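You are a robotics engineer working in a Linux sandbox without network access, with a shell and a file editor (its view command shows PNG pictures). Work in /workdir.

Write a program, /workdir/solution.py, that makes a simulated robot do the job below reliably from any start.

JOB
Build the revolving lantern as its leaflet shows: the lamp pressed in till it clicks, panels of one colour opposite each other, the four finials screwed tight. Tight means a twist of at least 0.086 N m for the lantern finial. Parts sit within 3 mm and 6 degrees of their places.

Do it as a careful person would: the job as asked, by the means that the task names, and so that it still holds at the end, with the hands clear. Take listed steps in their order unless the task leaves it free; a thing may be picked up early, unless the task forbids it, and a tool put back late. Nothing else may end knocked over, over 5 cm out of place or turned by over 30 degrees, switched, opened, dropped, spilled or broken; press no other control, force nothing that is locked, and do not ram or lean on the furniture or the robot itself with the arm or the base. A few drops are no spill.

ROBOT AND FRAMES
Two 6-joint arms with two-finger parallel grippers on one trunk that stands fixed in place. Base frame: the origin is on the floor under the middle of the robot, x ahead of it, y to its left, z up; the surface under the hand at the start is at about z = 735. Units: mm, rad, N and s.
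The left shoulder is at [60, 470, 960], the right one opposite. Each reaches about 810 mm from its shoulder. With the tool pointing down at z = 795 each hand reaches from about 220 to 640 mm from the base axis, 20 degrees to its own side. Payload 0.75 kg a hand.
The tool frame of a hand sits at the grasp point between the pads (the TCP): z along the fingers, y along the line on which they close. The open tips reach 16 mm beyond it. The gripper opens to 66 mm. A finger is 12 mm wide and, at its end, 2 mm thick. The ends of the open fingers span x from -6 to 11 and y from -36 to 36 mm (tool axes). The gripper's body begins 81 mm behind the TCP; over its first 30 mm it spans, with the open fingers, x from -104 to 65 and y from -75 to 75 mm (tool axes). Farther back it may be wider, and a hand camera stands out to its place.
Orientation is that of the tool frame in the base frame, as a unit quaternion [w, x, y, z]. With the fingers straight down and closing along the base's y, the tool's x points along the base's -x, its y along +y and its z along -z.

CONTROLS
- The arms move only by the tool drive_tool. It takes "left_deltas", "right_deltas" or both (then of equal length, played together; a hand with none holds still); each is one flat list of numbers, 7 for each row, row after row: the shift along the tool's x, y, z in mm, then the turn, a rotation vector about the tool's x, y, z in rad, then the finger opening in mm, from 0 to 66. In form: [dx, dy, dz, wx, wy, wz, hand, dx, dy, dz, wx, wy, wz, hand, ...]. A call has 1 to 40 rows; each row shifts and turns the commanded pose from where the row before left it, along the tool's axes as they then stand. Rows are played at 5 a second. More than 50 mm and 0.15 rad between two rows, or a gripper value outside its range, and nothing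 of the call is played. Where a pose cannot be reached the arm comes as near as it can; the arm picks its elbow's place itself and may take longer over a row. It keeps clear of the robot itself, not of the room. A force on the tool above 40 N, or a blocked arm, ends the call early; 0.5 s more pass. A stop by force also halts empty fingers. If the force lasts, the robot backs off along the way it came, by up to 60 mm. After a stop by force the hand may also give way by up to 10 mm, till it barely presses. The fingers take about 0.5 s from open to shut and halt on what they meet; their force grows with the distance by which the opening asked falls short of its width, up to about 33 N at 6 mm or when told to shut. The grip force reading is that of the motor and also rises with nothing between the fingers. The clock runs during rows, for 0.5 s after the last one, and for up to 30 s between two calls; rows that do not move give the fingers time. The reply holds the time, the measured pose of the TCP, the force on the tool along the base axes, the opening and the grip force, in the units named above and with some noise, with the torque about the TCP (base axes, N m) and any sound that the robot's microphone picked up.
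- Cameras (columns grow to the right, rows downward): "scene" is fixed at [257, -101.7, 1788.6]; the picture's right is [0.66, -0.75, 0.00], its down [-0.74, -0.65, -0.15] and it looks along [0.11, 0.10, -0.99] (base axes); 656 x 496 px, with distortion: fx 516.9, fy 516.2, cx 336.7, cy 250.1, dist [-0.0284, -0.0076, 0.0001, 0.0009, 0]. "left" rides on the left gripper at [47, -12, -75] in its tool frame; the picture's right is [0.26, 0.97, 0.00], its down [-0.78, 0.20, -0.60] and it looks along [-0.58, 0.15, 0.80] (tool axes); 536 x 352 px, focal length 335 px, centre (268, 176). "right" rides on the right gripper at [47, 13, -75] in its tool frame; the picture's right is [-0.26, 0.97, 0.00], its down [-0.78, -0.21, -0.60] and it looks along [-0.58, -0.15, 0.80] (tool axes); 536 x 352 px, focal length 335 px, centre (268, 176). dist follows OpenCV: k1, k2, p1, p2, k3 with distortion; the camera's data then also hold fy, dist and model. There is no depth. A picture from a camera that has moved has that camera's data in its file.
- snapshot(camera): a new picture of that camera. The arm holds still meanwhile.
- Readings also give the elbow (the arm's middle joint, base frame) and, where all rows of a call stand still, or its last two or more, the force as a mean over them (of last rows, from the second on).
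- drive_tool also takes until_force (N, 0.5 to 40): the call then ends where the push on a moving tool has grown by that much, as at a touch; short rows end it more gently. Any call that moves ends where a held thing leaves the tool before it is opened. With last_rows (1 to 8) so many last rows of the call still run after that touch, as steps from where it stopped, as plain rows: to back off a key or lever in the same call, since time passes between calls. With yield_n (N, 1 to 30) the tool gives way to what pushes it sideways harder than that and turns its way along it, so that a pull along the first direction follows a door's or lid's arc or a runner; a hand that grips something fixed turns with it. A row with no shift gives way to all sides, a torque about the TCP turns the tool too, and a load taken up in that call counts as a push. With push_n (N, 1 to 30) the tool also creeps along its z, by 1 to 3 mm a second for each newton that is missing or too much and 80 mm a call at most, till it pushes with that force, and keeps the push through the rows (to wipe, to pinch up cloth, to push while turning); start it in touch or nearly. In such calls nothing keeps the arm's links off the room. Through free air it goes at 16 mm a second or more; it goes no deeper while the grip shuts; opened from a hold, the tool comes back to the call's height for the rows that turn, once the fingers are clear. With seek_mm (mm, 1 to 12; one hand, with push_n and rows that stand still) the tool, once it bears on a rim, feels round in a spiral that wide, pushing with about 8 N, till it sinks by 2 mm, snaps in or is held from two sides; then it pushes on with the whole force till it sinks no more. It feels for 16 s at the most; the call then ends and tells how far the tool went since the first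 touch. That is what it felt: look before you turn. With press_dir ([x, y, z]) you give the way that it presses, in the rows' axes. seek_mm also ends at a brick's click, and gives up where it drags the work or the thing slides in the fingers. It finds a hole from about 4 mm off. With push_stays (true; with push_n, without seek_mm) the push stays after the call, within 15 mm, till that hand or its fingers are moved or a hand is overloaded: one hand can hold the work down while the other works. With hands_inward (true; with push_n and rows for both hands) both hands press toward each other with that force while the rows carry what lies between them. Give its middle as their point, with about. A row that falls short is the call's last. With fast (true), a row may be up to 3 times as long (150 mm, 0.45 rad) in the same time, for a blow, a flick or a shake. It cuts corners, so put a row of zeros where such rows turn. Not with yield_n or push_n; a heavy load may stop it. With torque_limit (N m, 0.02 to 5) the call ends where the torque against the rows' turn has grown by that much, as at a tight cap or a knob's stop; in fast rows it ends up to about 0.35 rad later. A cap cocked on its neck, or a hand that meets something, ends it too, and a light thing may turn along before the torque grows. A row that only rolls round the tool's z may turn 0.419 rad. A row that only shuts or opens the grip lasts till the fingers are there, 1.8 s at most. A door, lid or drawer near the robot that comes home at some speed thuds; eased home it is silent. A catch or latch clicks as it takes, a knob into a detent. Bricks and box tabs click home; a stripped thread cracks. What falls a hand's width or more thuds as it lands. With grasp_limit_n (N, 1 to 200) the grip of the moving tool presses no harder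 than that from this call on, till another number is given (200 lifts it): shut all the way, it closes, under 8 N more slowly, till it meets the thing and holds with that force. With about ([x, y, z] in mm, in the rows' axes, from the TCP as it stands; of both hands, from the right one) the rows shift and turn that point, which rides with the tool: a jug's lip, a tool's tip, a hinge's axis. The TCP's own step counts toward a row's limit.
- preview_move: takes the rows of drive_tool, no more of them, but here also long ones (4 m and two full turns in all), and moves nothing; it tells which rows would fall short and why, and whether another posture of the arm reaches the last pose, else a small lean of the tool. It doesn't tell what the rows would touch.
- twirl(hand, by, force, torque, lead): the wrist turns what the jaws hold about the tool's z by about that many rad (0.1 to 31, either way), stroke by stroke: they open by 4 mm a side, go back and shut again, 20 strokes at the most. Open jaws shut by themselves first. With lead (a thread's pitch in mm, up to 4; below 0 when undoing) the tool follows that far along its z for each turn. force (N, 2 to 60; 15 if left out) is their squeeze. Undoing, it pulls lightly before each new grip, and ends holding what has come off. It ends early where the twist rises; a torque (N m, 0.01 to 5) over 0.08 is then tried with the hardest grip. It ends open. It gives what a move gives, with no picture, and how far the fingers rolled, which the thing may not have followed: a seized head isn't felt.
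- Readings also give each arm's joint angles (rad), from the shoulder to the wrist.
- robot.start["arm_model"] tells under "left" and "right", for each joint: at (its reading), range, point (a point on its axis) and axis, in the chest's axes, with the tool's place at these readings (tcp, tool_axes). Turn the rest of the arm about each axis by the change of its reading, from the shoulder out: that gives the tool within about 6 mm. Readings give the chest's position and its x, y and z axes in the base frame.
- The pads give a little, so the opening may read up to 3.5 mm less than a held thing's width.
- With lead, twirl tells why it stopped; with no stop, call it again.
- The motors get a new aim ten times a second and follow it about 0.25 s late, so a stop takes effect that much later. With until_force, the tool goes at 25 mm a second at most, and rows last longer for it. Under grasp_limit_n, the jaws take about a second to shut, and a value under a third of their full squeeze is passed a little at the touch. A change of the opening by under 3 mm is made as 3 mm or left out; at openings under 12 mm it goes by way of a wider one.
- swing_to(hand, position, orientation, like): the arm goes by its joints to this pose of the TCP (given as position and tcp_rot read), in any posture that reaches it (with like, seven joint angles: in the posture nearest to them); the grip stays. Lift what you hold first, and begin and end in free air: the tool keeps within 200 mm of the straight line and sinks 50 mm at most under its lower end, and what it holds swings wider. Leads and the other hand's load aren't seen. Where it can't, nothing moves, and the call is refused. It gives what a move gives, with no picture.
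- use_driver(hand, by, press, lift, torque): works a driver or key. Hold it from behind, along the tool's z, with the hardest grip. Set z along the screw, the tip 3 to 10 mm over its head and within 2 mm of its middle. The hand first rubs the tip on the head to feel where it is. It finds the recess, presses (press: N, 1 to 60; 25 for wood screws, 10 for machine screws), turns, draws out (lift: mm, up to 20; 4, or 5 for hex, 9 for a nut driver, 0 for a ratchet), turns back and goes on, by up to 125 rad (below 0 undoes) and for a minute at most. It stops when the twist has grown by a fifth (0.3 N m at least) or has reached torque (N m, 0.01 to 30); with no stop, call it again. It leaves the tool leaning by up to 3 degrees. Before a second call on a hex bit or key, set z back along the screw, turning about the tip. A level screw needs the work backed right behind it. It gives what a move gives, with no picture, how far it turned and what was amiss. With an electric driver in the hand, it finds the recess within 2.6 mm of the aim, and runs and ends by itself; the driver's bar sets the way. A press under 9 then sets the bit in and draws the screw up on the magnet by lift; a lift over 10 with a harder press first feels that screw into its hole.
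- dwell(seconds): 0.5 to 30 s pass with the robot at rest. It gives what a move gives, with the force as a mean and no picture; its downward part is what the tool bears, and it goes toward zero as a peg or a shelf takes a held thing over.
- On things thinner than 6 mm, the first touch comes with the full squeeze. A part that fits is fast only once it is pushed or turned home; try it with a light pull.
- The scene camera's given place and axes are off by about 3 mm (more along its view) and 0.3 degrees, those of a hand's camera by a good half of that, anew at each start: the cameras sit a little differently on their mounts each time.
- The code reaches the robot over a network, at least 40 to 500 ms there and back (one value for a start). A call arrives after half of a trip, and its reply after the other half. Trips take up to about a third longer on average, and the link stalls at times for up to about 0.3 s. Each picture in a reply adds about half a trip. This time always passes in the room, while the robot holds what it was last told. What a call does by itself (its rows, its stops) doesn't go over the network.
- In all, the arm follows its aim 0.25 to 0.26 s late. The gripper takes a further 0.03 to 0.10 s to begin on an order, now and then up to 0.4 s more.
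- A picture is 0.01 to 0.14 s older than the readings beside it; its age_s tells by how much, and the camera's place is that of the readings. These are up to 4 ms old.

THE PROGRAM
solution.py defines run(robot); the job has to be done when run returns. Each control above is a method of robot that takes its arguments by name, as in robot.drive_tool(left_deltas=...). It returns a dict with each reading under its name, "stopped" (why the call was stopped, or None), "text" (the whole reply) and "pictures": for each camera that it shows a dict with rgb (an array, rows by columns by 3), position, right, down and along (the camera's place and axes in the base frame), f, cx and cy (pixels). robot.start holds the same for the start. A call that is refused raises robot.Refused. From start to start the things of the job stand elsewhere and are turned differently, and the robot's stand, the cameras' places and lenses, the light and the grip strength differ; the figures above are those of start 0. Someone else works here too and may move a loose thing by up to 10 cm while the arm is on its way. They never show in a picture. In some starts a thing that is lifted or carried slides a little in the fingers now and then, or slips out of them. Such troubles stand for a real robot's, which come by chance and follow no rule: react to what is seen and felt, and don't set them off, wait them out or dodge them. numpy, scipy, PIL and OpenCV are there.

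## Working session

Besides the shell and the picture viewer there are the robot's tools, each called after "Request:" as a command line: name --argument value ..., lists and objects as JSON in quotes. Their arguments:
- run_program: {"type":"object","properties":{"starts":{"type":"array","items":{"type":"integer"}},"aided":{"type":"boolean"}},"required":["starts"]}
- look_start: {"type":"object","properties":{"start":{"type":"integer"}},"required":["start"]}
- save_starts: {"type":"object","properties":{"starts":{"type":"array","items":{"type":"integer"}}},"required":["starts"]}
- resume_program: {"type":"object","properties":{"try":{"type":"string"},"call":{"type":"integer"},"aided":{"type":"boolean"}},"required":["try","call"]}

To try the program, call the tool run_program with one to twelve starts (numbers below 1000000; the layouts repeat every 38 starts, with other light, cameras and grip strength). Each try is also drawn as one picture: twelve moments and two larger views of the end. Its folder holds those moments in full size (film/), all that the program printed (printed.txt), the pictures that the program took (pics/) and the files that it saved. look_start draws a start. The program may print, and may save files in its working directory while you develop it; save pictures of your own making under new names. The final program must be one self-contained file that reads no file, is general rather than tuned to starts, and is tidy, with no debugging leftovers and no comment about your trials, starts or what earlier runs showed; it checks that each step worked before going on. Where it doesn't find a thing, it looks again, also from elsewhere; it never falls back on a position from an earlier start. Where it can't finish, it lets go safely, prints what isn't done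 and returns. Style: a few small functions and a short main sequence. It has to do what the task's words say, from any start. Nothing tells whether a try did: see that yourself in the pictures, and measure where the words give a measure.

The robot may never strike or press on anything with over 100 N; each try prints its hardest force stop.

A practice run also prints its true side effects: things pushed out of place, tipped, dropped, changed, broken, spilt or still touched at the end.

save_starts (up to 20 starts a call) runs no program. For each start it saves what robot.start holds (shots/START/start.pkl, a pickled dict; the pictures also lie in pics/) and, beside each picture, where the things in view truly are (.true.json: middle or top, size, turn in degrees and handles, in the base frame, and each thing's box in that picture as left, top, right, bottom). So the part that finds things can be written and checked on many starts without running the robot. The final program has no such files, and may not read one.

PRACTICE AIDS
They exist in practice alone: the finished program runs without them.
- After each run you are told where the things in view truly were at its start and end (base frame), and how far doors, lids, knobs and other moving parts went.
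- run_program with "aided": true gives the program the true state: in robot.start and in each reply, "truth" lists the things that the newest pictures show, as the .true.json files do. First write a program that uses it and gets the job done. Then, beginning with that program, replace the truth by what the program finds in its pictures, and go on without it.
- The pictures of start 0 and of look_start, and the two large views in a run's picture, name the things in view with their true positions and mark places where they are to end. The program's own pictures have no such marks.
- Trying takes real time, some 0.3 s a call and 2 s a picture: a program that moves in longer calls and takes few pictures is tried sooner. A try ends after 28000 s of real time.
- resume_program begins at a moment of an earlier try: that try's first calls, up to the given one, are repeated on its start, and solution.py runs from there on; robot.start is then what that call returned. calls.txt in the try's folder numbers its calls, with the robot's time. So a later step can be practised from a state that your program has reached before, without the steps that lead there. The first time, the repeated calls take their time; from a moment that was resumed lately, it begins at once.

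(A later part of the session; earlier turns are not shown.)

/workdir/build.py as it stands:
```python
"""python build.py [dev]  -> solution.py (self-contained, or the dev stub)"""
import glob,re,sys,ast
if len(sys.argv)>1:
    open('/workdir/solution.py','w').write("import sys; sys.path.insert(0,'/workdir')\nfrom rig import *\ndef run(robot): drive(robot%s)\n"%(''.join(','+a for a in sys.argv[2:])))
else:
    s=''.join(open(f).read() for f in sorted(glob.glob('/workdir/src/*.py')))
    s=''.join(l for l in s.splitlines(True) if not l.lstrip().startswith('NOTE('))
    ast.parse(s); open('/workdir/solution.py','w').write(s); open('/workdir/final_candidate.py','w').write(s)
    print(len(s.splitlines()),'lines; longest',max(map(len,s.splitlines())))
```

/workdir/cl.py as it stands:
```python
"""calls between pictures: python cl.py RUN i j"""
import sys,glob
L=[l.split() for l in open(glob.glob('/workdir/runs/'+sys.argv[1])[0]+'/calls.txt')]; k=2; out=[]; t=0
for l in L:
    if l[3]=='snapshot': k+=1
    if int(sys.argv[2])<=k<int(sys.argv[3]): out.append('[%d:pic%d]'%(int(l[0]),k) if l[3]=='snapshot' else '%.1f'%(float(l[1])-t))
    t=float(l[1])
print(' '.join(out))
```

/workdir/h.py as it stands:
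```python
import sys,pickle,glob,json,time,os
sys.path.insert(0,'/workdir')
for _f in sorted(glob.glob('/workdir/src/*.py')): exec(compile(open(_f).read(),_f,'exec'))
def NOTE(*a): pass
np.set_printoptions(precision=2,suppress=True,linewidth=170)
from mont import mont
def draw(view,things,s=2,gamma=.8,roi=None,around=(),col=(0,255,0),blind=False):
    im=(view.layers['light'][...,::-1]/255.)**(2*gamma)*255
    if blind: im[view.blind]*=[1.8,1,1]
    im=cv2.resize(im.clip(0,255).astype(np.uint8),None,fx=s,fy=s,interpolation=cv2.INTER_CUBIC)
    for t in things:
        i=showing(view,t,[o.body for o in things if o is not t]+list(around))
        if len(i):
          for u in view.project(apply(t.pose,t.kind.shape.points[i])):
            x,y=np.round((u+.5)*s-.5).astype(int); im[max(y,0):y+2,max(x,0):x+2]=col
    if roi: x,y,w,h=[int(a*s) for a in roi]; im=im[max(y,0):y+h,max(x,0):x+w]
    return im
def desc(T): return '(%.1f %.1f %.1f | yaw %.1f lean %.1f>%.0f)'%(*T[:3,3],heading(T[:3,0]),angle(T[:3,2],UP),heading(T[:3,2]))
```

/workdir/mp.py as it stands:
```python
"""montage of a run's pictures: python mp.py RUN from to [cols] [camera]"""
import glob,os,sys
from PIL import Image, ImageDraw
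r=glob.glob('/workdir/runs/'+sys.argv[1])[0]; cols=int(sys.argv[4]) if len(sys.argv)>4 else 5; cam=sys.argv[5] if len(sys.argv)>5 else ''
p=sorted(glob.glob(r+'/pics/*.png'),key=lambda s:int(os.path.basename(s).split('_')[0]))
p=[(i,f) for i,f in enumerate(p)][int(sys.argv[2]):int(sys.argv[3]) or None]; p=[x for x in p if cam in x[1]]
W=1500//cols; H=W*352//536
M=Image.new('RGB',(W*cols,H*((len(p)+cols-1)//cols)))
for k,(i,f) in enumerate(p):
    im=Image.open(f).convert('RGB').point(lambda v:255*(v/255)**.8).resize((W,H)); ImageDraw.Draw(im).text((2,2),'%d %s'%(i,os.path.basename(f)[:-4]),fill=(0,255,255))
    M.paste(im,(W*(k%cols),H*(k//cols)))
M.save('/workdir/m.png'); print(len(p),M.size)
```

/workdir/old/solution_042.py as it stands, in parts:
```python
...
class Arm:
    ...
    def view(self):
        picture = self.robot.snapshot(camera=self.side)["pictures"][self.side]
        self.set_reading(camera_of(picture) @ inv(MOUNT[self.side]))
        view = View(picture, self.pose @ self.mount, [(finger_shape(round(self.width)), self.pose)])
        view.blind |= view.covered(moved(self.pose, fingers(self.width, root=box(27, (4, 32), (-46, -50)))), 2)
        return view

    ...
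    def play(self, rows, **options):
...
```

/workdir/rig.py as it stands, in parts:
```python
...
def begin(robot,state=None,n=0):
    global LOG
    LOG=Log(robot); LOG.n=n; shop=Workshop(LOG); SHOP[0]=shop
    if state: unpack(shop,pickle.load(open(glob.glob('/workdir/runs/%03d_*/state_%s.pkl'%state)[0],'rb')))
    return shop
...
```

Request:
run_program --starts '[60,61,62,63,64,65,66,67,68,69,71,75]'

```text
start 60: the program ran to its end; ended at 1995 s after 1053 calls; force stops 0; side effects: none; picture: runs/042_start60/film.png
truly, at the start (base frame, mm): lantern base middle [525.0, -47.0, 759.0], turned -113.0 degrees; lantern drum middle [509.0, -273.0, 775.0], turned -18.0 degrees; lantern post middle [386.0, 199.0, 815.0], turned -89.0 degrees; lantern post middle [386.0, 149.0, 815.0], turned -89.0 degrees; lantern post middle [387.0, 99.0, 815.0], turned -89.0 degrees; lantern post middle [388.0, 49.0, 815.0], turned -89.0 degrees; red lantern panel middle [490.0, 140.0, 795.0], turned -89.0 degrees; yellow lantern panel middle [586.0, 142.0, 795.0], turned -89.0 degrees; red lantern panel middle [538.0, 141.0, 795.0], turned -89.0 degrees; yellow lantern panel middle [634.0, 142.0, 795.0], turned -89.0 degrees; lantern roof middle [632.0, -268.0, 760.0], turned -172.0 degrees; spindle lamp middle [513.0, 243.0, 749.0], turned -168.0 degrees; lantern finial middle [335.0, -224.0, 753.0], turned 47.0 degrees; lantern finial middle [416.0, -124.0, 753.0], turned 5.0 degrees; lantern finial middle [638.0, 59.0, 753.0], turned 105.0 degrees; lantern finial middle [327.0, -13.0, 753.0], turned 19.0 degrees
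truly, at the end (base frame, mm): lantern base middle [395.0, -216.0, 759.0], turned -90.0 degrees; lantern drum middle [395.0, -216.0, 816.0], turned 40.0 degrees; lantern post middle [445.0, -165.0, 827.0], turned 177.0 degrees; lantern post middle [445.0, -266.0, 827.0], turned 88.0 degrees; red lantern panel middle [395.0, -266.0, 827.0], turned -180.0 degrees; red lantern panel middle [395.0, -165.0, 826.0], turned -179.0 degrees; yellow lantern panel middle [445.0, -215.0, 826.0], turned -90.0 degrees; lantern roof middle [395.0, -215.0, 896.0], turned -90.0 degrees; lantern finial middle [445.0, -165.0, 900.0], turned -84.0 degrees; lantern finial middle [346.0, -266.0, 900.0], turned 127.0 degrees; lantern finial middle [445.0, -266.0, 901.0], turned -11.0 degrees; lantern finial middle [345.0, -166.0, 900.0], turned -25.0 degrees
trouble: the fingers missed the base
trouble: no way to take the finial
trouble: no way to take the finial
trouble: the finial has turned in the hand
the lantern is built

start 61: the program ran to its end; ended at 2005 s after 1008 calls; force stops 0; side effects: none; picture: runs/042_start61/film.png
truly, at the start (base frame, mm): lantern base middle [539.0, -85.0, 759.0], turned -88.0 degrees; lantern drum middle [341.0, -388.0, 772.0], turned 103.0 degrees; lantern post middle [364.0, 153.0, 815.0], turned -88.0 degrees; lantern post middle [366.0, 103.0, 815.0], turned -88.0 degrees; lantern post middle [368.0, 53.0, 815.0], turned -88.0 degrees; lantern post middle [370.0, 3.0, 815.0], turned -88.0 degrees; red lantern panel middle [470.0, 97.0, 795.0], turned -88.0 degrees; yellow lantern panel middle [566.0, 101.0, 795.0], turned -88.0 degrees; red lantern panel middle [518.0, 99.0, 795.0], turned -88.0 degrees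; yellow lantern panel middle [614.0, 103.0, 795.0], turned -88.0 degrees; lantern roof middle [518.0, -327.0, 760.0], turned -73.0 degrees; spindle lamp middle [405.0, -70.0, 758.0], turned 3.0 degrees; lantern finial middle [517.0, -179.0, 753.0], turned 101.0 degrees; lantern finial middle [408.0, -338.0, 753.0], turned 159.0 degrees; lantern finial middle [443.0, -173.0, 753.0], turned 112.0 degrees; lantern finial middle [451.0, -114.0, 753.0], turned 33.0 degrees
truly, at the end (base frame, mm): lantern base middle [388.0, -204.0, 759.0], turned -88.0 degrees; lantern drum middle [388.0, -204.0, 816.0], turned 114.0 degrees; lantern post middle [436.0, -153.0, 826.0], turned -180.0 degrees; lantern post middle [439.0, -252.0, 827.0], turned 89.0 degrees; red lantern panel middle [389.0, -254.0, 826.0], turned -178.0 degrees; yellow lantern panel middle [437.0, -203.0, 826.0], turned 92.0 degrees; lantern roof middle [387.0, -205.0, 896.0], turned 2.0 degrees; lantern finial middle [439.0, -252.0, 900.0], turned -156.0 degrees; lantern finial middle [436.0, -153.0, 900.0], turned -31.0 degrees; lantern finial middle [340.0, -256.0, 901.0], turned -62.0 degrees; lantern finial middle [337.0, -156.0, 901.0], turned -28.0 degrees
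trouble: the finial slipped from the right hand
the lantern is built

start 62: the program ran to its end; ended at 2159 s after 1148 calls; force stops 0; side effects: none; picture: runs/042_start62/film.png
truly, at the start (base frame, mm): lantern base middle [515.0, -136.0, 759.0], turned -85.0 degrees; lantern drum middle [427.0, -313.0, 775.0], turned 99.0 degrees; lantern post middle [362.0, 118.0, 815.0], turned -87.0 degrees; lantern post middle [365.0, 68.0, 815.0], turned -87.0 degrees; lantern post middle [368.0, 18.0, 815.0], turned -87.0 degrees; lantern post middle [371.0, -32.0, 815.0], turned -87.0 degrees; red lantern panel middle [469.0, 64.0, 795.0], turned -87.0 degrees; yellow lantern panel middle [565.0, 70.0, 795.0], turned -87.0 degrees; red lantern panel middle [517.0, 67.0, 795.0], turned -87.0 degrees; yellow lantern panel middle [613.0, 73.0, 795.0], turned -87.0 degrees; lantern roof middle [579.0, -350.0, 760.0], turned -163.0 degrees; spindle lamp middle [323.0, -337.0, 761.0], turned -141.0 degrees; lantern finial middle [688.0, -180.0, 753.0], turned 121.0 degrees; lantern finial middle [408.0, -372.0, 753.0], turned 159.0 degrees; lantern finial middle [402.0, -4.0, 753.0], turned -130.0 degrees; lantern finial middle [458.0, -240.0, 753.0], turned -167.0 degrees
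truly, at the end (base frame, mm): lantern base middle [392.0, -213.0, 759.0], turned -88.0 degrees; lantern drum middle [392.0, -213.0, 816.0], turned 135.0 degrees; lantern post middle [440.0, -162.0, 826.0], turned 179.0 degrees; lantern post middle [340.0, -165.0, 826.0], turned -90.0 degrees; lantern post middle [345.0, -265.0, 826.0], turned 1.0 degrees; lantern post middle [444.0, -261.0, 826.0], turned 90.0 degrees; red lantern panel middle [395.0, -263.0, 826.0], turned 3.0 degrees; yellow lantern panel middle [342.0, -216.0, 826.0], turned -88.0 degrees; yellow lantern panel middle [442.0, -211.0, 826.0], turned -87.0 degrees; lantern roof middle [393.0, -213.0, 896.0], turned -177.0 degrees; lantern finial middle [444.0, -261.0, 900.0], turned 170.0 degrees; lantern finial middle [440.0, -162.0, 900.0], turned 17.0 degrees; lantern finial middle [340.0, -165.0, 900.0], turned 53.0 degrees; lantern finial middle [345.0, -265.0, 900.0], turned -61.0 degrees
trouble: the finial has turned in the hand
trouble: the panel has moved in the left hand
trouble: no free way for the left arm
trouble: no free way for the left arm
trouble: no free way for the left arm
trouble: the finial doesn't show between the fingers
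trouble: the finial didn't stay on its stud
the lantern is built

start 63: the program ran to its end; ended at 1745 s after 975 calls; force stops 0; side effects: none; picture: runs/042_start63/film.png
truly, at the start (base frame, mm): lantern base middle [612.0, -116.0, 759.0], turned -174.0 degrees; lantern drum middle [339.0, -35.0, 775.0], turned -85.0 degrees; lantern post middle [360.0, 185.0, 815.0], turned -90.0 degrees; lantern post middle [360.0, 135.0, 815.0], turned -90.0 degrees; lantern post middle [360.0, 85.0, 815.0], turned -90.0 degrees; lantern post middle [360.0, 35.0, 815.0], turned -90.0 degrees; red lantern panel middle [463.0, 125.0, 795.0], turned -90.0 degrees; yellow lantern panel middle [559.0, 125.0, 795.0], turned -90.0 degrees; red lantern panel middle [511.0, 125.0, 795.0], turned -90.0 degrees; yellow lantern panel middle [607.0, 125.0, 795.0], turned -90.0 degrees; lantern roof middle [584.0, -310.0, 760.0], turned 52.0 degrees; spindle lamp middle [487.0, -169.0, 758.0], turned 8.0 degrees; lantern finial middle [297.0, -351.0, 744.0], turned 104.0 degrees; lantern finial middle [450.0, -297.0, 753.0], turned -9.0 degrees; lantern finial middle [305.0, -93.0, 753.0], turned -120.0 degrees; lantern work board middle [595.0, -60.0, 749.0], turned -90.0 degrees
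truly, at the end (base frame, mm): lantern base middle [366.0, -208.0, 759.0], turned 179.0 degrees; lantern drum middle [366.0, -207.0, 816.0], turned -98.0 degrees; lantern post middle [417.0, -159.0, 826.0], turned 176.0 degrees; lantern post middle [317.0, -157.0, 826.0], turned -94.0 degrees; lantern post middle [315.0, -257.0, 826.0], turned -3.0 degrees; lantern post middle [415.0, -259.0, 826.0], turned 86.0 degrees; red lantern panel middle [365.0, -258.0, 826.0], turned 179.0 degrees; yellow lantern panel middle [316.0, -207.0, 826.0], turned -91.0 degrees; yellow lantern panel middle [416.0, -209.0, 826.0], turned -91.0 degrees; lantern roof middle [365.0, -209.0, 896.0], turned 89.0 degrees; lantern finial middle [315.0, -257.0, 900.0], turned -19.0 degrees; lantern finial middle [417.0, -159.0, 900.0], turned -79.0 degrees; lantern finial middle [317.0, -157.0, 900.0], turned -163.0 degrees; lantern finial middle [415.0, -259.0, 900.0], turned 19.0 degrees
the lantern is built

start 64: the program ran to its end; ended at 2142 s after 1047 calls; force stops 0; side effects: none; picture: runs/042_start64/film.png
truly, at the start (base frame, mm): lantern base middle [482.0, 27.0, 759.0], turned -87.0 degrees; lantern drum middle [331.0, -112.0, 775.0], turned -14.0 degrees; lantern post middle [306.0, 264.0, 815.0], turned -87.0 degrees; lantern post middle [308.0, 214.0, 815.0], turned -87.0 degrees; lantern post middle [311.0, 164.0, 815.0], turned -87.0 degrees; lantern post middle [313.0, 114.0, 815.0], turned -87.0 degrees; red lantern panel middle [412.0, 209.0, 795.0], turned -87.0 degrees; yellow lantern panel middle [508.0, 213.0, 795.0], turned -87.0 degrees; red lantern panel middle [460.0, 211.0, 795.0], turned -87.0 degrees; yellow lantern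 panel middle [556.0, 215.0, 795.0], turned -87.0 degrees; lantern roof middle [507.0, -211.0, 760.0], turned 84.0 degrees; spindle lamp middle [355.0, 242.0, 758.0], turned 112.0 degrees; lantern finial middle [344.0, -234.0, 753.0], turned 101.0 degrees; lantern finial middle [270.0, -173.0, 753.0], turned -160.0 degrees; lantern finial middle [347.0, 188.0, 753.0], turned -141.0 degrees; lantern finial middle [391.0, -15.0, 753.0], turned 155.0 degrees
truly, at the end (base frame, mm): lantern base middle [348.0, -172.0, 759.0], turned -88.0 degrees; lantern drum middle [349.0, -173.0, 816.0], turned 20.0 degrees; lantern post middle [296.0, -124.0, 827.0], turned -91.0 degrees; lantern post middle [299.0, -224.0, 827.0], turned -1.0 degrees; lantern post middle [400.0, -221.0, 826.0], turned 88.0 degrees; red lantern panel middle [349.0, -222.0, 826.0], turned -178.0 degrees; yellow lantern panel middle [298.0, -174.0, 826.0], turned -88.0 degrees; yellow lantern panel middle [398.0, -171.0, 826.0], turned -88.0 degrees; lantern roof middle [348.0, -173.0, 896.0], turned 91.0 degrees; lantern finial middle [299.0, -224.0, 900.0], turned -20.0 degrees; lantern finial middle [396.0, -121.0, 900.0], turned -76.0 degrees; lantern finial middle [400.0, -221.0, 900.0], turned 16.0 degrees; lantern finial middle [296.0, -124.0, 900.0], turned -26.0 degrees
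trouble: no way to take the finial
trouble: no way to take the finial
the lantern is built

start 65: the program ran to its end; ended at 2098 s after 1038 calls; force stops 0; side effects: none; picture: runs/042_start65/film.png
truly, at the start (base frame, mm): lantern base middle [527.0, 3.0, 759.0], turned 48.0 degrees; lantern drum middle [433.0, 142.0, 775.0], turned 90.0 degrees; lantern post middle [387.0, 233.0, 815.0], turned -94.0 degrees; lantern post middle [383.0, 183.0, 815.0], turned -94.0 degrees; lantern post middle [380.0, 133.0, 815.0], turned -94.0 degrees; lantern post middle [377.0, 83.0, 815.0], turned -94.0 degrees; red lantern panel middle [486.0, 166.0, 795.0], turned -94.0 degrees; yellow lantern panel middle [582.0, 159.0, 795.0], turned -94.0 degrees; red lantern panel middle [534.0, 163.0, 795.0], turned -94.0 degrees; yellow lantern panel middle [629.0, 156.0, 795.0], turned -94.0 degrees; lantern roof middle [576.0, -278.0, 760.0], turned 137.0 degrees; spindle lamp middle [415.0, -291.0, 758.0], turned -148.0 degrees; lantern finial middle [328.0, -266.0, 753.0], turned 152.0 degrees; lantern finial middle [294.0, -169.0, 753.0], turned 132.0 degrees; lantern finial middle [447.0, -227.0, 753.0], turned 98.0 degrees; lantern finial middle [616.0, -132.0, 753.0], turned 61.0 degrees
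truly, at the end (base frame, mm): lantern base middle [361.0, -201.0, 759.0], turned 85.0 degrees; lantern drum middle [361.0, -200.0, 816.0], turned 69.0 degrees; lantern post middle [415.0, -156.0, 826.0], turned 173.0 degrees; lantern post middle [307.0, -247.0, 827.0], turned -8.0 degrees; lantern post middle [407.0, -255.0, 826.0], turned 82.0 degrees; red lantern panel middle [356.0, -251.0, 826.0], turned -4.0 degrees; yellow lantern panel middle [311.0, -197.0, 826.0], turned 85.0 degrees; red lantern panel middle [365.0, -152.0, 826.0], turned -5.0 degrees; yellow lantern panel middle [411.0, -205.0, 826.0], turned -94.0 degrees; lantern roof middle [361.0, -202.0, 896.0], turned 175.0 degrees; lantern finial middle [415.0, -156.0, 900.0], turned -25.0 degrees; lantern finial middle [307.0, -247.0, 900.0], turned -21.0 degrees; lantern finial middle [316.0, -147.0, 900.0], turned 93.0 degrees; lantern finial middle [407.0, -255.0, 900.0], turned -69.0 degrees
trouble: the fingers missed the finial
trouble: the base slipped from the right hand
trouble: the lantern isn't where it was
the lantern is built

start 66: the program ran to its end; ended at 1946 s after 1020 calls; force stops 0; side effects: none; picture: runs/042_start66/film.png
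truly, at the start (base frame, mm): lantern base middle [489.0, -43.0, 759.0], turned -93.0 degrees; lantern drum middle [372.0, -111.0, 775.0], turned 105.0 degrees; lantern post middle [339.0, 212.0, 815.0], turned -93.0 degrees; lantern post middle [336.0, 162.0, 815.0], turned -93.0 degrees; lantern post middle [333.0, 112.0, 815.0], turned -93.0 degrees; lantern post middle [330.0, 62.0, 815.0], turned -93.0 degrees; red lantern panel middle [438.0, 146.0, 795.0], turned -93.0 degrees; yellow lantern panel middle [534.0, 140.0, 795.0], turned -93.0 degrees; red lantern panel middle [486.0, 143.0, 795.0], turned -93.0 degrees; yellow lantern panel middle [582.0, 137.0, 795.0], turned -93.0 degrees; lantern roof middle [524.0, -326.0, 760.0], turned 46.0 degrees; spindle lamp middle [615.0, -54.0, 758.0], turned 158.0 degrees; lantern finial middle [401.0, -302.0, 753.0], turned -5.0 degrees; lantern finial middle [486.0, -135.0, 753.0], turned 89.0 degrees; lantern finial middle [590.0, -146.0, 753.0], turned 49.0 degrees; lantern finial middle [402.0, -190.0, 753.0], turned 142.0 degrees
truly, at the end (base frame, mm): lantern base middle [322.0, -212.0, 759.0], turned -95.0 degrees; lantern drum middle [322.0, -212.0, 816.0], turned 139.0 degrees; lantern post middle [376.0, -167.0, 826.0], turned 172.0 degrees; lantern post middle [276.0, -158.0, 826.0], turned -98.0 degrees; lantern post middle [268.0, -258.0, 826.0], turned -7.0 degrees; lantern post middle [368.0, -266.0, 826.0], turned 82.0 degrees; red lantern panel middle [318.0, -262.0, 826.0], turned 176.0 degrees; red lantern panel middle [326.0, -162.0, 826.0], turned -5.0 degrees; yellow lantern panel middle [372.0, -216.0, 826.0], turned -94.0 degrees; lantern roof middle [321.0, -213.0, 896.0],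 turned 175.0 degrees; lantern finial middle [376.0, -167.0, 900.0], turned -35.0 degrees; lantern finial middle [276.0, -158.0, 900.0], turned 0.0 degrees; lantern finial middle [368.0, -266.0, 900.0], turned 38.0 degrees; lantern finial middle [268.0, -258.0, 900.0], turned -18.0 degrees
the lantern is built

start 67: the program ran to its end; ended at 1692 s after 1005 calls; force stops 0; side effects: none; picture: runs/042_start67/film.png
truly, at the start (base frame, mm): lantern base middle [531.0, -105.0, 759.0], turned -57.0 degrees; lantern drum middle [335.0, -140.0, 775.0], turned -34.0 degrees; lantern post middle [381.0, 147.0, 815.0], turned -90.0 degrees; lantern post middle [380.0, 97.0, 815.0], turned -90.0 degrees; lantern post middle [380.0, 47.0, 815.0], turned -90.0 degrees; lantern post middle [380.0, -3.0, 815.0], turned -90.0 degrees; red lantern panel middle [484.0, 87.0, 795.0], turned -90.0 degrees; yellow lantern panel middle [580.0, 86.0, 795.0], turned -90.0 degrees; red lantern panel middle [532.0, 87.0, 795.0], turned -90.0 degrees; yellow lantern panel middle [628.0, 86.0, 795.0], turned -90.0 degrees; lantern roof middle [614.0, -302.0, 760.0], turned 28.0 degrees; spindle lamp middle [437.0, 60.0, 758.0], turned 74.0 degrees; lantern finial middle [412.0, -204.0, 753.0], turned -165.0 degrees; lantern finial middle [390.0, -360.0, 753.0], turned 73.0 degrees; lantern finial middle [453.0, -240.0, 753.0], turned 174.0 degrees; lantern finial middle [326.0, -11.0, 753.0], turned 32.0 degrees
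truly, at the end (base frame, mm): lantern base middle [383.0, -218.0, 759.0], turned -92.0 degrees; lantern drum middle [383.0, -218.0, 816.0], turned -3.0 degrees; lantern post middle [434.0, -169.0, 826.0], turned 178.0 degrees; lantern post middle [334.0, -166.0, 827.0], turned -94.0 degrees; lantern post middle [431.0, -269.0, 826.0], turned 86.0 degrees; red lantern panel middle [381.0, -267.0, 826.0], turned 177.0 degrees; red lantern panel middle [384.0, -168.0, 826.0], turned 178.0 degrees; yellow lantern panel middle [433.0, -219.0, 826.0], turned 88.0 degrees; lantern roof middle [383.0, -217.0, 896.0], turned 89.0 degrees; lantern finial middle [332.0, -265.0, 900.0], turned 83.0 degrees; lantern finial middle [434.0, -169.0, 900.0], turned 18.0 degrees; lantern finial middle [334.0, -166.0, 900.0], turned -23.0 degrees; lantern finial middle [431.0, -270.0, 900.0], turned -74.0 degrees
the lantern is built

start 68: the program ran to its end; ended at 1716 s after 989 calls; force stops 0; side effects: none; picture: runs/042_start68/film.png
truly, at the start (base frame, mm): lantern base middle [583.0, -46.0, 759.0], turned -87.0 degrees; lantern drum middle [397.0, -123.0, 775.0], turned -170.0 degrees; lantern post middle [405.0, 189.0, 815.0], turned -87.0 degrees; lantern post middle [408.0, 139.0, 815.0], turned -87.0 degrees; lantern post middle [411.0, 89.0, 815.0], turned -87.0 degrees; lantern post middle [413.0, 39.0, 815.0], turned -87.0 degrees; red lantern panel middle [511.0, 135.0, 795.0], turned -87.0 degrees; yellow lantern panel middle [607.0, 140.0, 795.0], turned -87.0 degrees; red lantern panel middle [559.0, 137.0, 795.0], turned -87.0 degrees; yellow lantern panel middle [655.0, 143.0, 795.0], turned -87.0 degrees; lantern roof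 middle [632.0, -332.0, 759.0], turned 21.0 degrees; spindle lamp middle [350.0, 12.0, 758.0], turned -139.0 degrees; lantern finial middle [464.0, -157.0, 753.0], turned 79.0 degrees; lantern finial middle [490.0, -101.0, 753.0], turned -101.0 degrees; lantern finial middle [430.0, -307.0, 753.0], turned 30.0 degrees; lantern finial middle [510.0, -305.0, 753.0], turned 55.0 degrees
truly, at the end (base frame, mm): lantern base middle [434.0, -226.0, 759.0], turned -88.0 degrees; lantern drum middle [434.0, -226.0, 816.0], turned -128.0 degrees; lantern post middle [485.0, -275.0, 826.0], turned 89.0 degrees; red lantern panel middle [435.0, -276.0, 826.0], turned 2.0 degrees; yellow lantern panel middle [484.0, -224.0, 826.0], turned -88.0 degrees; lantern roof middle [433.0, -226.0, 896.0], turned 93.0 degrees; lantern finial middle [382.0, -178.0, 900.0], turned 72.0 degrees; lantern finial middle [485.0, -275.0, 900.0], turned -30.0 degrees; lantern finial middle [482.0, -174.0, 900.0], turned -51.0 degrees; lantern finial middle [385.0, -278.0, 900.0], turned 40.0 degrees
the lantern is built

start 69: the program ran to its end; ended at 1874 s after 1032 calls; force stops 0; side effects: none; picture: runs/042_start69/film.png
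truly, at the start (base frame, mm): lantern base middle [476.0, -49.0, 759.0], turned -90.0 degrees; lantern drum middle [353.0, -140.0, 775.0], turned 65.0 degrees; lantern post middle [310.0, 196.0, 815.0], turned -90.0 degrees; lantern post middle [310.0, 146.0, 815.0], turned -90.0 degrees; lantern post middle [310.0, 96.0, 815.0], turned -90.0 degrees; lantern post middle [310.0, 46.0, 815.0], turned -90.0 degrees; red lantern panel middle [413.0, 136.0, 795.0], turned -90.0 degrees; yellow lantern panel middle [509.0, 137.0, 795.0], turned -90.0 degrees; red lantern panel middle [461.0, 136.0, 795.0], turned -90.0 degrees; yellow lantern panel middle [557.0, 137.0, 795.0], turned -90.0 degrees; lantern roof middle [523.0, -283.0, 760.0], turned -121.0 degrees; spindle lamp middle [415.0, -328.0, 750.0], turned -22.0 degrees; lantern finial middle [410.0, -283.0, 753.0], turned 3.0 degrees; lantern finial middle [370.0, -44.0, 753.0], turned 133.0 degrees; lantern finial middle [527.0, -167.0, 753.0], turned 175.0 degrees; lantern finial middle [318.0, -216.0, 753.0], turned 59.0 degrees
truly, at the end (base frame, mm): lantern base middle [339.0, -215.0, 759.0], turned -91.0 degrees; lantern drum middle [340.0, -215.0, 816.0], turned 121.0 degrees; lantern post middle [291.0, -164.0, 827.0], turned -94.0 degrees; lantern post middle [288.0, -264.0, 827.0], turned -2.0 degrees; lantern post middle [389.0, -266.0, 827.0], turned 86.0 degrees; red lantern panel middle [338.0, -265.0, 826.0], turned 179.0 degrees; yellow lantern panel middle [290.0, -214.0, 826.0], turned -91.0 degrees; yellow lantern panel middle [389.0, -216.0, 826.0], turned -90.0 degrees; lantern roof middle [339.0, -216.0, 896.0], turned -91.0 degrees; lantern finial middle [288.0, -264.0, 901.0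], turned -20.0 degrees; lantern finial middle [291.0, -164.0, 901.0], turned -66.0 degrees; lantern finial middle [389.0, -266.0, 900.0], turned 46.0 degrees; lantern finial middle [390.0, -167.0, 900.0], turned 142.0 degrees
the lantern is built

start 71: the program ran to its end; ended at 350 s after 186 calls; force stops 0; side effects: none; picture: runs/042_start71/film.png
truly, at the start (base frame, mm): lantern base middle [606.0, -191.0, 759.0], turned 81.0 degrees; lantern drum middle [323.0, -160.0, 775.0], turned -148.0 degrees; lantern post middle [360.0, 152.0, 815.0], turned -89.0 degrees; lantern post middle [361.0, 102.0, 815.0], turned -89.0 degrees; lantern post middle [361.0, 52.0, 815.0], turned -89.0 degrees; lantern post middle [362.0, 2.0, 815.0], turned -89.0 degrees; red lantern panel middle [464.0, 93.0, 795.0], turned -89.0 degrees; yellow lantern panel middle [560.0, 95.0, 795.0], turned -89.0 degrees; red lantern panel middle [512.0, 94.0, 795.0], turned -89.0 degrees; yellow lantern panel middle [608.0, 95.0, 795.0], turned -89.0 degrees; lantern roof middle [463.0, -383.0, 759.0], turned -140.0 degrees; spindle lamp middle [299.0, -56.0, 758.0], turned 74.0 degrees; lantern finial middle [427.0, -141.0, 753.0], turned -6.0 degrees; lantern finial middle [364.0, -61.0, 753.0], turned 5.0 degrees; lantern finial middle [309.0, -308.0, 753.0], turned -21.0 degrees; lantern finial middle [301.0, -269.0, 753.0], turned 93.0 degrees
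truly, at the end (base frame, mm): lantern base middle [557.0, -201.0, 759.0], turned 85.0 degrees; lantern drum middle [425.0, -567.0, 766.0], turned -152.0 degrees; lantern post middle [360.0, 152.0, 815.0], turned -89.0 degrees; lantern post middle [361.0, 102.0, 815.0], turned -89.0 degrees; lantern post middle [361.0, 52.0, 815.0], turned -89.0 degrees; lantern post middle [362.0, 2.0, 815.0], turned -89.0 degrees; red lantern panel middle [464.0, 93.0, 795.0], turned -89.0 degrees; yellow lantern panel middle [560.0, 95.0, 795.0], turned -89.0 degrees; red lantern panel middle [512.0, 94.0, 795.0], turned -89.0 degrees; yellow lantern panel middle [608.0, 95.0, 795.0], turned -89.0 degrees; lantern roof middle [464.0, -382.0, 759.0], turned -139.0 degrees; spindle lamp middle [302.0, -56.0, 758.0], turned -7.0 degrees; lantern finial middle [402.0, -639.0, 747.0], turned -136.0 degrees; lantern finial middle [368.0, -63.0, 753.0], turned -31.0 degrees; lantern finial middle [309.0, -312.0, 753.0], turned -85.0 degrees; lantern finial middle [421.0, -492.0, 747.0], turned -67.0 degrees
trouble: the base slipped from the right hand
trouble: the base slipped from the right hand
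trouble: the base slipped from the right hand
trouble: the base slipped from the right hand
trouble: the base slipped from the right hand
trouble: the base slipped from the right hand
not done: set the base ready, lay out the parts, tell the panels apart, press in the lamp, hang the drum, set in a post, set in a post, set in a post, set in a post, slide in a panel, slide in a panel, slide in a panel, slide in a panel, lay on the roof, put a finial on, screw a finial tight, see where the lantern stands, put a finial on, screw a finial tight, see where the lantern stands, put a finial on, screw a finial tight, see where the lantern stands, put a finial on, screw a finial tight, see where the lantern stands

start 75: the program ran to its end; ended at 1972 s after 1028 calls; force stops 0; side effects: none; picture: runs/042_start75/film.png
truly, at the start (base frame, mm): lantern base middle [483.0, -51.0, 759.0], turned 91.0 degrees; lantern drum middle [373.0, -223.0, 775.0], turned -34.0 degrees; lantern post middle [310.0, 135.0, 815.0], turned -90.0 degrees; lantern post middle [310.0, 85.0, 815.0], turned -90.0 degrees; lantern post middle [310.0, 35.0, 815.0], turned -90.0 degrees; lantern post middle [310.0, -15.0, 815.0], turned -90.0 degrees; red lantern panel middle [413.0, 75.0, 795.0], turned -90.0 degrees; yellow lantern panel middle [509.0, 75.0, 795.0], turned -90.0 degrees; red lantern panel middle [461.0, 75.0, 795.0], turned -90.0 degrees; yellow lantern panel middle [557.0, 75.0, 795.0], turned -90.0 degrees; lantern roof middle [529.0, -295.0, 760.0], turned 150.0 degrees; spindle lamp middle [305.0, 231.0, 749.0], turned -130.0 degrees; lantern finial middle [408.0, -323.0, 753.0], turned 58.0 degrees; lantern finial middle [418.0, -139.0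, 753.0], turned 120.0 degrees; lantern finial middle [275.0, -408.0, 744.0], turned 117.0 degrees; lantern finial middle [369.0, -144.0, 753.0], turned -32.0 degrees
truly, at the end (base frame, mm): lantern base middle [332.0, -216.0, 759.0], turned 88.0 degrees; lantern drum middle [333.0, -217.0, 816.0], turned 2.0 degrees; lantern post middle [284.0, -165.0, 826.0], turned -95.0 degrees; lantern post middle [281.0, -264.0, 826.0], turned -3.0 degrees; lantern post middle [380.0, -268.0, 826.0], turned 85.0 degrees; red lantern panel middle [330.0, -266.0, 826.0], turned 178.0 degrees; yellow lantern panel middle [282.0, -215.0, 826.0], turned 89.0 degrees; yellow lantern panel middle [382.0, -218.0, 826.0], turned -92.0 degrees; lantern roof middle [332.0, -217.0, 896.0], turned 178.0 degrees; lantern finial middle [281.0, -264.0, 900.0], turned -65.0 degrees; lantern finial middle [380.0, -268.0, 900.0], turned -19.0 degrees; lantern finial middle [384.0, -168.0, 900.0], turned -34.0 degrees; lantern finial middle [284.0, -165.0, 900.0], turned 18.0 degrees
trouble: the finial slipped from the right hand
the lantern is built
```

```bash
cd /workdir; cat hid.py | head -30; ls runs/042_start71/pics/*.png | wc -l; python cl.py 042_start71 30 100; python mp.py 042_start71 34 0 5
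```

```text
import glob,sys,numpy as np,os
from PIL import Image, ImageDraw
runs=sorted(glob.glob('runs/%s_*'%sys.argv[1]))
W,H=400,263
M=Image.new('RGB',(W*4,H*((len(runs)+3)//4)))
for i,r in enumerate(runs):
    p=sorted(glob.glob(r+'/pics/*left.png'),key=lambda s:int(os.path.basename(s).split('_')[0]))[-16:]
    def red(f):
        a=np.array(Image.open(f).convert('RGB')).astype(float)[:150]+1
        return ((a[...,0]>3.5*a[...,1])&(a[...,0]>90)).sum()
    f=max(p,key=red)
    im=Image.open(f).convert('RGB').rotate(180).resize((W,H)); ImageDraw.Draw(im).text((4,4),r[-8:]+' '+f.split('/')[-1],fill=(0,255,255))
    M.paste(im,(W*(i%4),H*(i//4)))
M.save('m037.png')
50
[97:pic30] 3.6 [99:pic31] 4.5 [101:pic32] 1.2 1.4 0.9 0.8 1.3 1.6 4.8 [109:pic33] 1.6 1.3 1.2 1.3 4.0 [115:pic34] 4.8 [117:pic35] 1.2 1.4 1.3 1.6 6.0 [123:pic36] 1.5 1.2 1.3 1.2 4.6 [129:pic37] 4.7 [131:pic38] 4.5 [133:pic39] 1.4 1.4 0.9 1.2 2.0 2.8 [140:pic40] 9.2 [142:pic41] 1.2 1.4 0.9 1.2 2.2 1.9 [149:pic42] 5.4 [151:pic43] 1.2 1.4 1.3 2.1 4.1 [157:pic44] 9.2 [159:pic45] 1.3 1.4 0.8 0.9 0.8 1.3 2.1 2.1 [168:pic46] 3.1 [170:pic47] 1.2 1.4 0.9 1.3 2.1 1.7 [177:pic48] 3.9 [179:pic49] 1.2 1.4 0.9 0.8 1.2 2.3 5.7
16 (1500, 788)
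```

View /workdir/m.png

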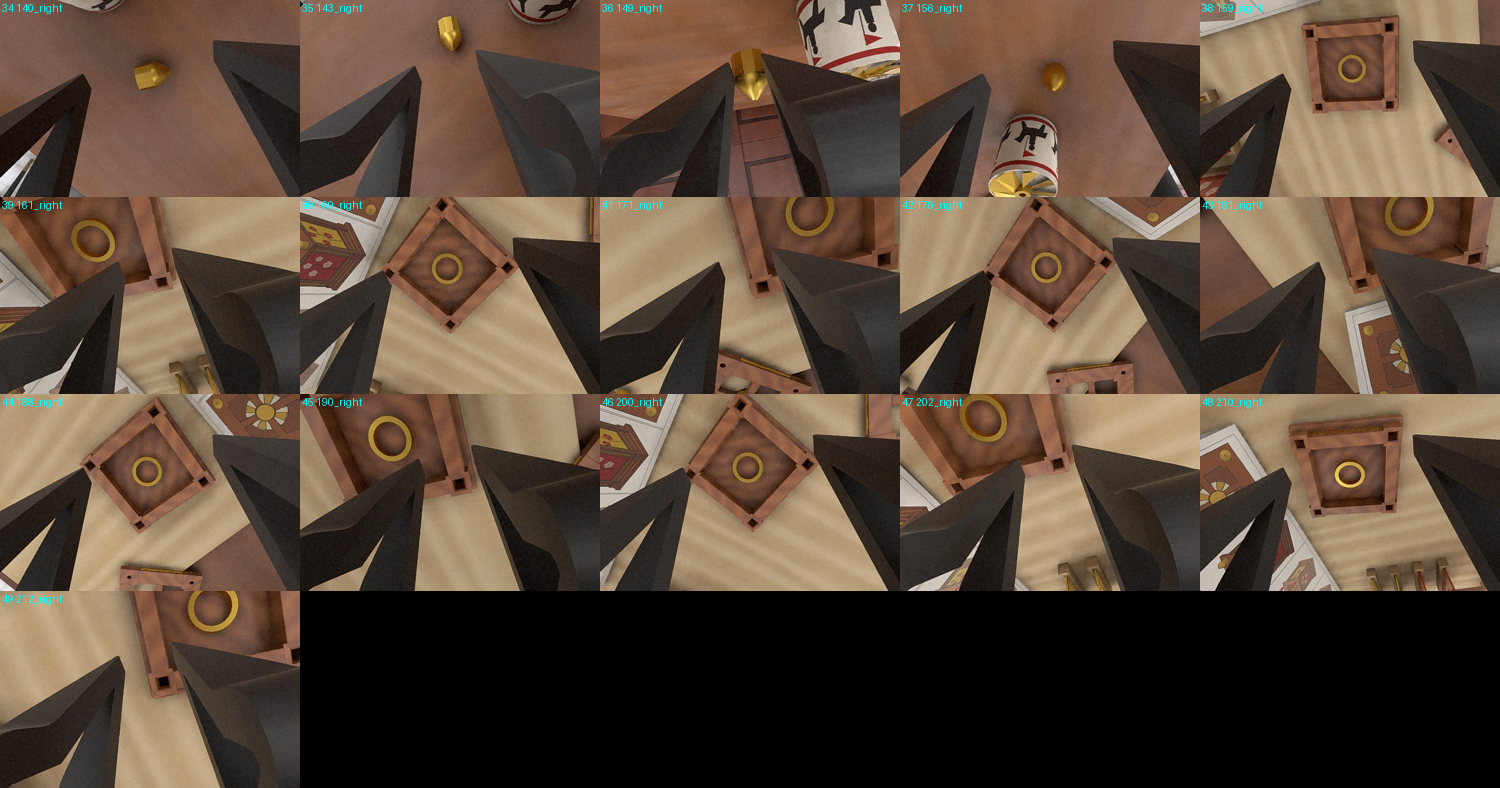

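```bash
cd /workdir && python hid.py 042 && sed -n 133,140p runs/042_start71/calls.txt && cat > solution.py <<'E'
import sys; sys.path.insert(0,'/workdir')
from rig import *
def run(robot):
    shop=begin(robot); a=shop.right; a.opening=0.0
    r=robot.start; print(desc(a.pose),r['right_grip_width'],r['right_gripper_force'],r['right_contact_force'])
    a.view()
    for k in range(10):
        a.play([np.array([0,0,-4,0,0,0.])]); r=a.reply
        print(desc(a.pose),r['right_grip_width'],r['right_gripper_force'],r['right_contact_force'],r['right_moment'],r.get('heard'),r['stopped'])
        if k%2: a.view()
E
```

```text
133 256.2 s snapshot
134 257.6 s drive_tool
135 259.0 s drive_tool
136 259.9 s drive_tool
137 261.1 s drive_tool
138 263.1 s drive_tool
139 265.9 s drive_tool
140 266.0 s snapshot
```

Request:
resume_program --try "042_start71" --call 137

```text
start 71: the program ran to its end; ended at 271 s after 16 calls; force stops 0; side effects: lantern base is still touched; picture: runs/043_start71/film.png
truly, at the start (base frame, mm): lantern base middle [606.0, -191.0, 759.0], turned 81.0 degrees; lantern drum middle [323.0, -160.0, 775.0], turned -148.0 degrees; lantern post middle [360.0, 152.0, 815.0], turned -89.0 degrees; lantern post middle [361.0, 102.0, 815.0], turned -89.0 degrees; lantern post middle [361.0, 52.0, 815.0], turned -89.0 degrees; lantern post middle [362.0, 2.0, 815.0], turned -89.0 degrees; red lantern panel middle [464.0, 93.0, 795.0], turned -89.0 degrees; yellow lantern panel middle [560.0, 95.0, 795.0], turned -89.0 degrees; red lantern panel middle [512.0, 94.0, 795.0], turned -89.0 degrees; yellow lantern panel middle [608.0, 95.0, 795.0], turned -89.0 degrees; lantern roof middle [463.0, -383.0, 759.0], turned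 -140.0 degrees; spindle lamp middle [299.0, -56.0, 758.0], turned 74.0 degrees; lantern finial middle [427.0, -141.0, 753.0], turned -6.0 degrees; lantern finial middle [364.0, -61.0, 753.0], turned 5.0 degrees; lantern finial middle [309.0, -308.0, 753.0], turned -21.0 degrees; lantern finial middle [301.0, -269.0, 753.0], turned 93.0 degrees
truly, at the end (base frame, mm): lantern base middle [598.0, -195.0, 767.0], turned 81.0 degrees; lantern drum middle [425.0, -567.0, 766.0], turned -152.0 degrees; lantern post middle [360.0, 152.0, 815.0], turned -89.0 degrees; lantern post middle [361.0, 102.0, 815.0], turned -89.0 degrees; lantern post middle [361.0, 52.0, 815.0], turned -89.0 degrees; lantern post middle [362.0, 2.0, 815.0], turned -89.0 degrees; red lantern panel middle [464.0, 93.0, 795.0], turned -89.0 degrees; yellow lantern panel middle [560.0, 95.0, 795.0], turned -89.0 degrees; red lantern panel middle [512.0, 94.0, 795.0], turned -89.0 degrees; yellow lantern panel middle [608.0, 95.0, 795.0], turned -89.0 degrees; lantern roof middle [464.0, -382.0, 759.0], turned -139.0 degrees; spindle lamp middle [302.0, -56.0, 758.0], turned -7.0 degrees; lantern finial middle [402.0, -639.0, 747.0], turned -136.0 degrees; lantern finial middle [368.0, -63.0, 753.0], turned -31.0 degrees; lantern finial middle [309.0, -312.0, 753.0], turned -85.0 degrees; lantern work board middle [599.0, -90.0, 749.0], turned -89.0 degrees
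(557.3 -175.0 787.8 | yaw -98.7 lean 175.2>28) 13.8 23.3 [-0.2, 0.2, 4.3]
(557.4 -174.9 787.9 | yaw -98.7 lean 175.2>28) 13.8 22.8 [6.6, 4.4, 2.9] [-0.14, 0.05, -0.05] None None
(557.2 -175.0 788.1 | yaw -98.7 lean 175.2>28) 13.8 23.5 [6.7, 4.2, -2.3] [0.01, -0.18, -0.02] None None
(556.6 -175.3 788.4 | yaw -98.8 lean 175.3>28) 13.8 23.1 [5.3, 3.7, -4.1] [0.11, -0.16, 0.02] None None
(554.9 -176.0 788.4 | yaw -98.7 lean 175.9>28) 13.8 23.0 [5.3, 3.7, -5.2] [0.09, -0.14, 0.01] None None
(553.2 -177.2 788.7 | yaw -98.6 lean 176.4>28) 13.8 23.0 [5.9, 3.6, -6.0] [0.07, -0.16, 0.06] None None
(551.7 -177.9 789.3 | yaw -98.6 lean 176.8>28) 13.8 22.5 [4.3, 1.7, -7.4] [0.1, -0.09, 0.0] None None
(552.0 -178.0 792.9 | yaw -98.7 lean 176.8>28) 13.8 22.8 [9.1, 4.3, -7.2] [0.1, -0.01, 0.0] None None
(551.1 -178.4 794.8 | yaw -98.7 lean 177.1>29) 13.8 23.1 [5.3, 4.8, -7.8] [0.08, -0.04, -0.01] None None
(551.0 -178.7 799.2 | yaw -98.7 lean 177.1>29) 13.9 22.8 [9.9, 6.3, -9.0] [0.05, 0.01, 0.01] None None
(549.8 -179.1 802.1 | yaw -98.7 lean 177.3>31) 13.9 23.3 [5.8, 2.9, -7.6] [0.1, -0.07, 0.04] None None
```

View /workdir/m037.png

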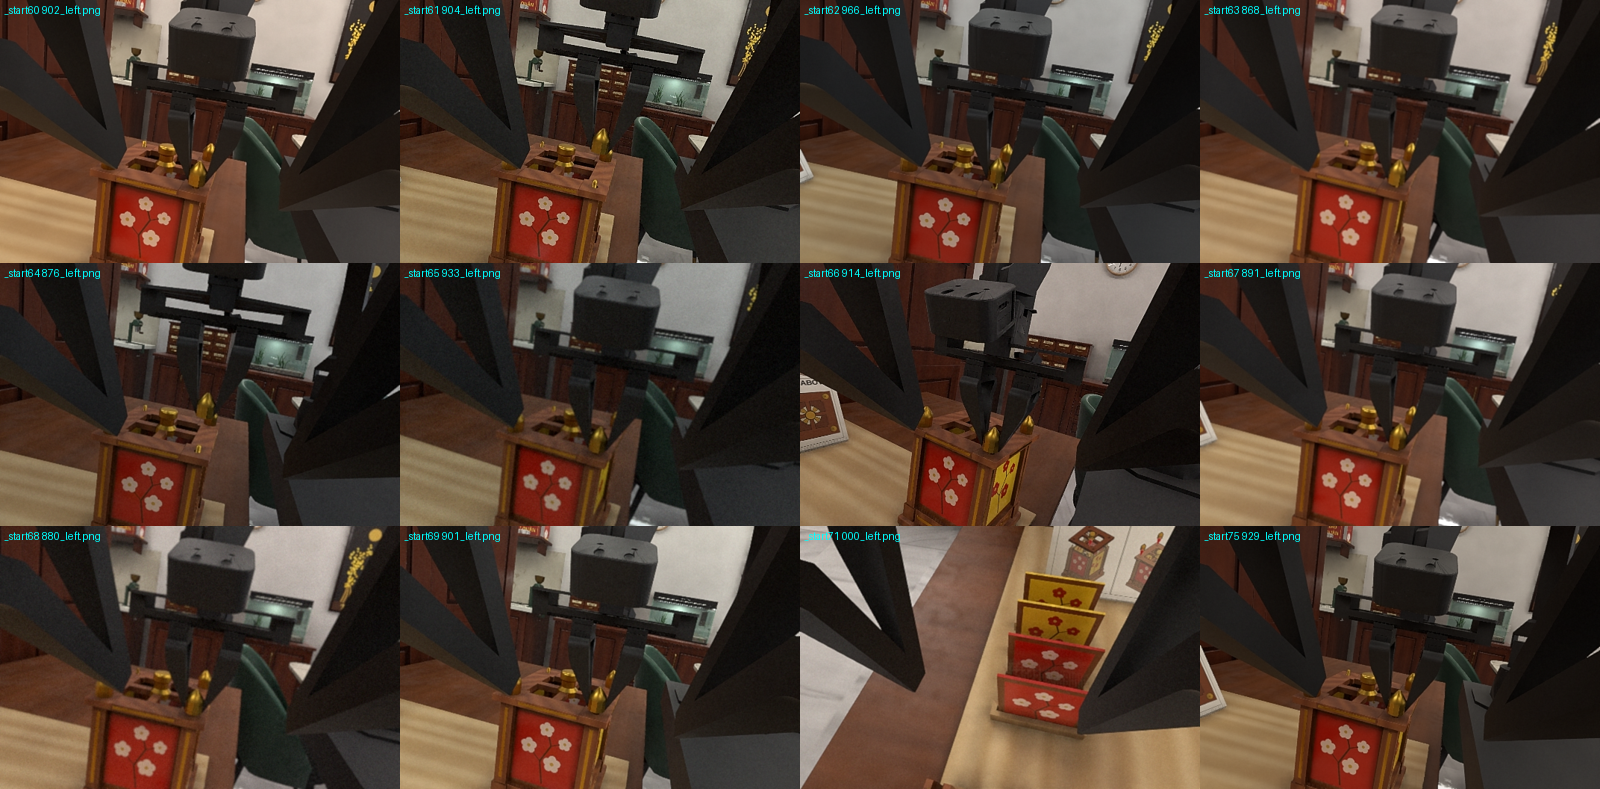

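```bash
cd /workdir && python mp.py 043_start71 0 0 3 right; grep -h "pick  base" runs/033_*/log.txt runs/041_*/log.txt | cut -c1-140
```

```text
6 (1500, 656)
[116 228s] > pick  base[547. -85. 766.] G(right [ 545.9 -135.4  778.4] tilt15 w14)
[102 201s] > pick  base[ 612. -114.  766.] G(right [ 612.1 -164.1  776.7] tilt30 w14)
[149 332s] > pick  base[526.   1. 766.] G(right [485.2  30.  777. ] tilt30 w14)
[102 242s] > pick  base[486. -40. 766.] G(right [483.  -89.6 778.9] tilt0 w14)
[118 228s] > pick  base[ 536. -107.  766.] G(right [ 493.2 -133.9  779.3] tilt0 w14)
[134 250s] > pick  base[585. -41. 766.] G(right [581.9 -91.5 776.8] tilt30 w14)
[104 226s] > pick  base[476. -46. 766.] G(right [425.8 -46.1 778.6] tilt0 w14)
[143 284s] > pick  base[ 597. -197.  766.] G(right [ 547.8 -188.3  779. ] tilt0 w14)
[53 139s] > pick  base[543. -77. 766.] G(right [ 543.3 -127.4  778.4] tilt15 w14)
[109 215s] > pick  base[618. -63. 766.] G(right [ 613.8 -113.5  777.2] tilt30 w14)
[100 227s] > pick  base[570.  28. 766.] G(right [564.7 -22.9 774.9] tilt45 w14)
[115 232s] > pick  base[526.  53. 766.] G(right [475.   49.4 775.1] tilt45 w14)
[114 254s] > pick  base[554.  -7. 766.] G(right [506.7   9.3 777.8] tilt30 w14)
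[120 277s] > pick  base[482. -14. 766.] G(right [488.1 -64.2 777.8] tilt15 w14)
[108 242s] > pick  base[544. -48. 766.] G(right [537.8 -97.5 778.3] tilt15 w14)
[52 158s] > pick  base[549. -25. 766.] G(right [542.9 -74.8 777.6] tilt30 w14)
```

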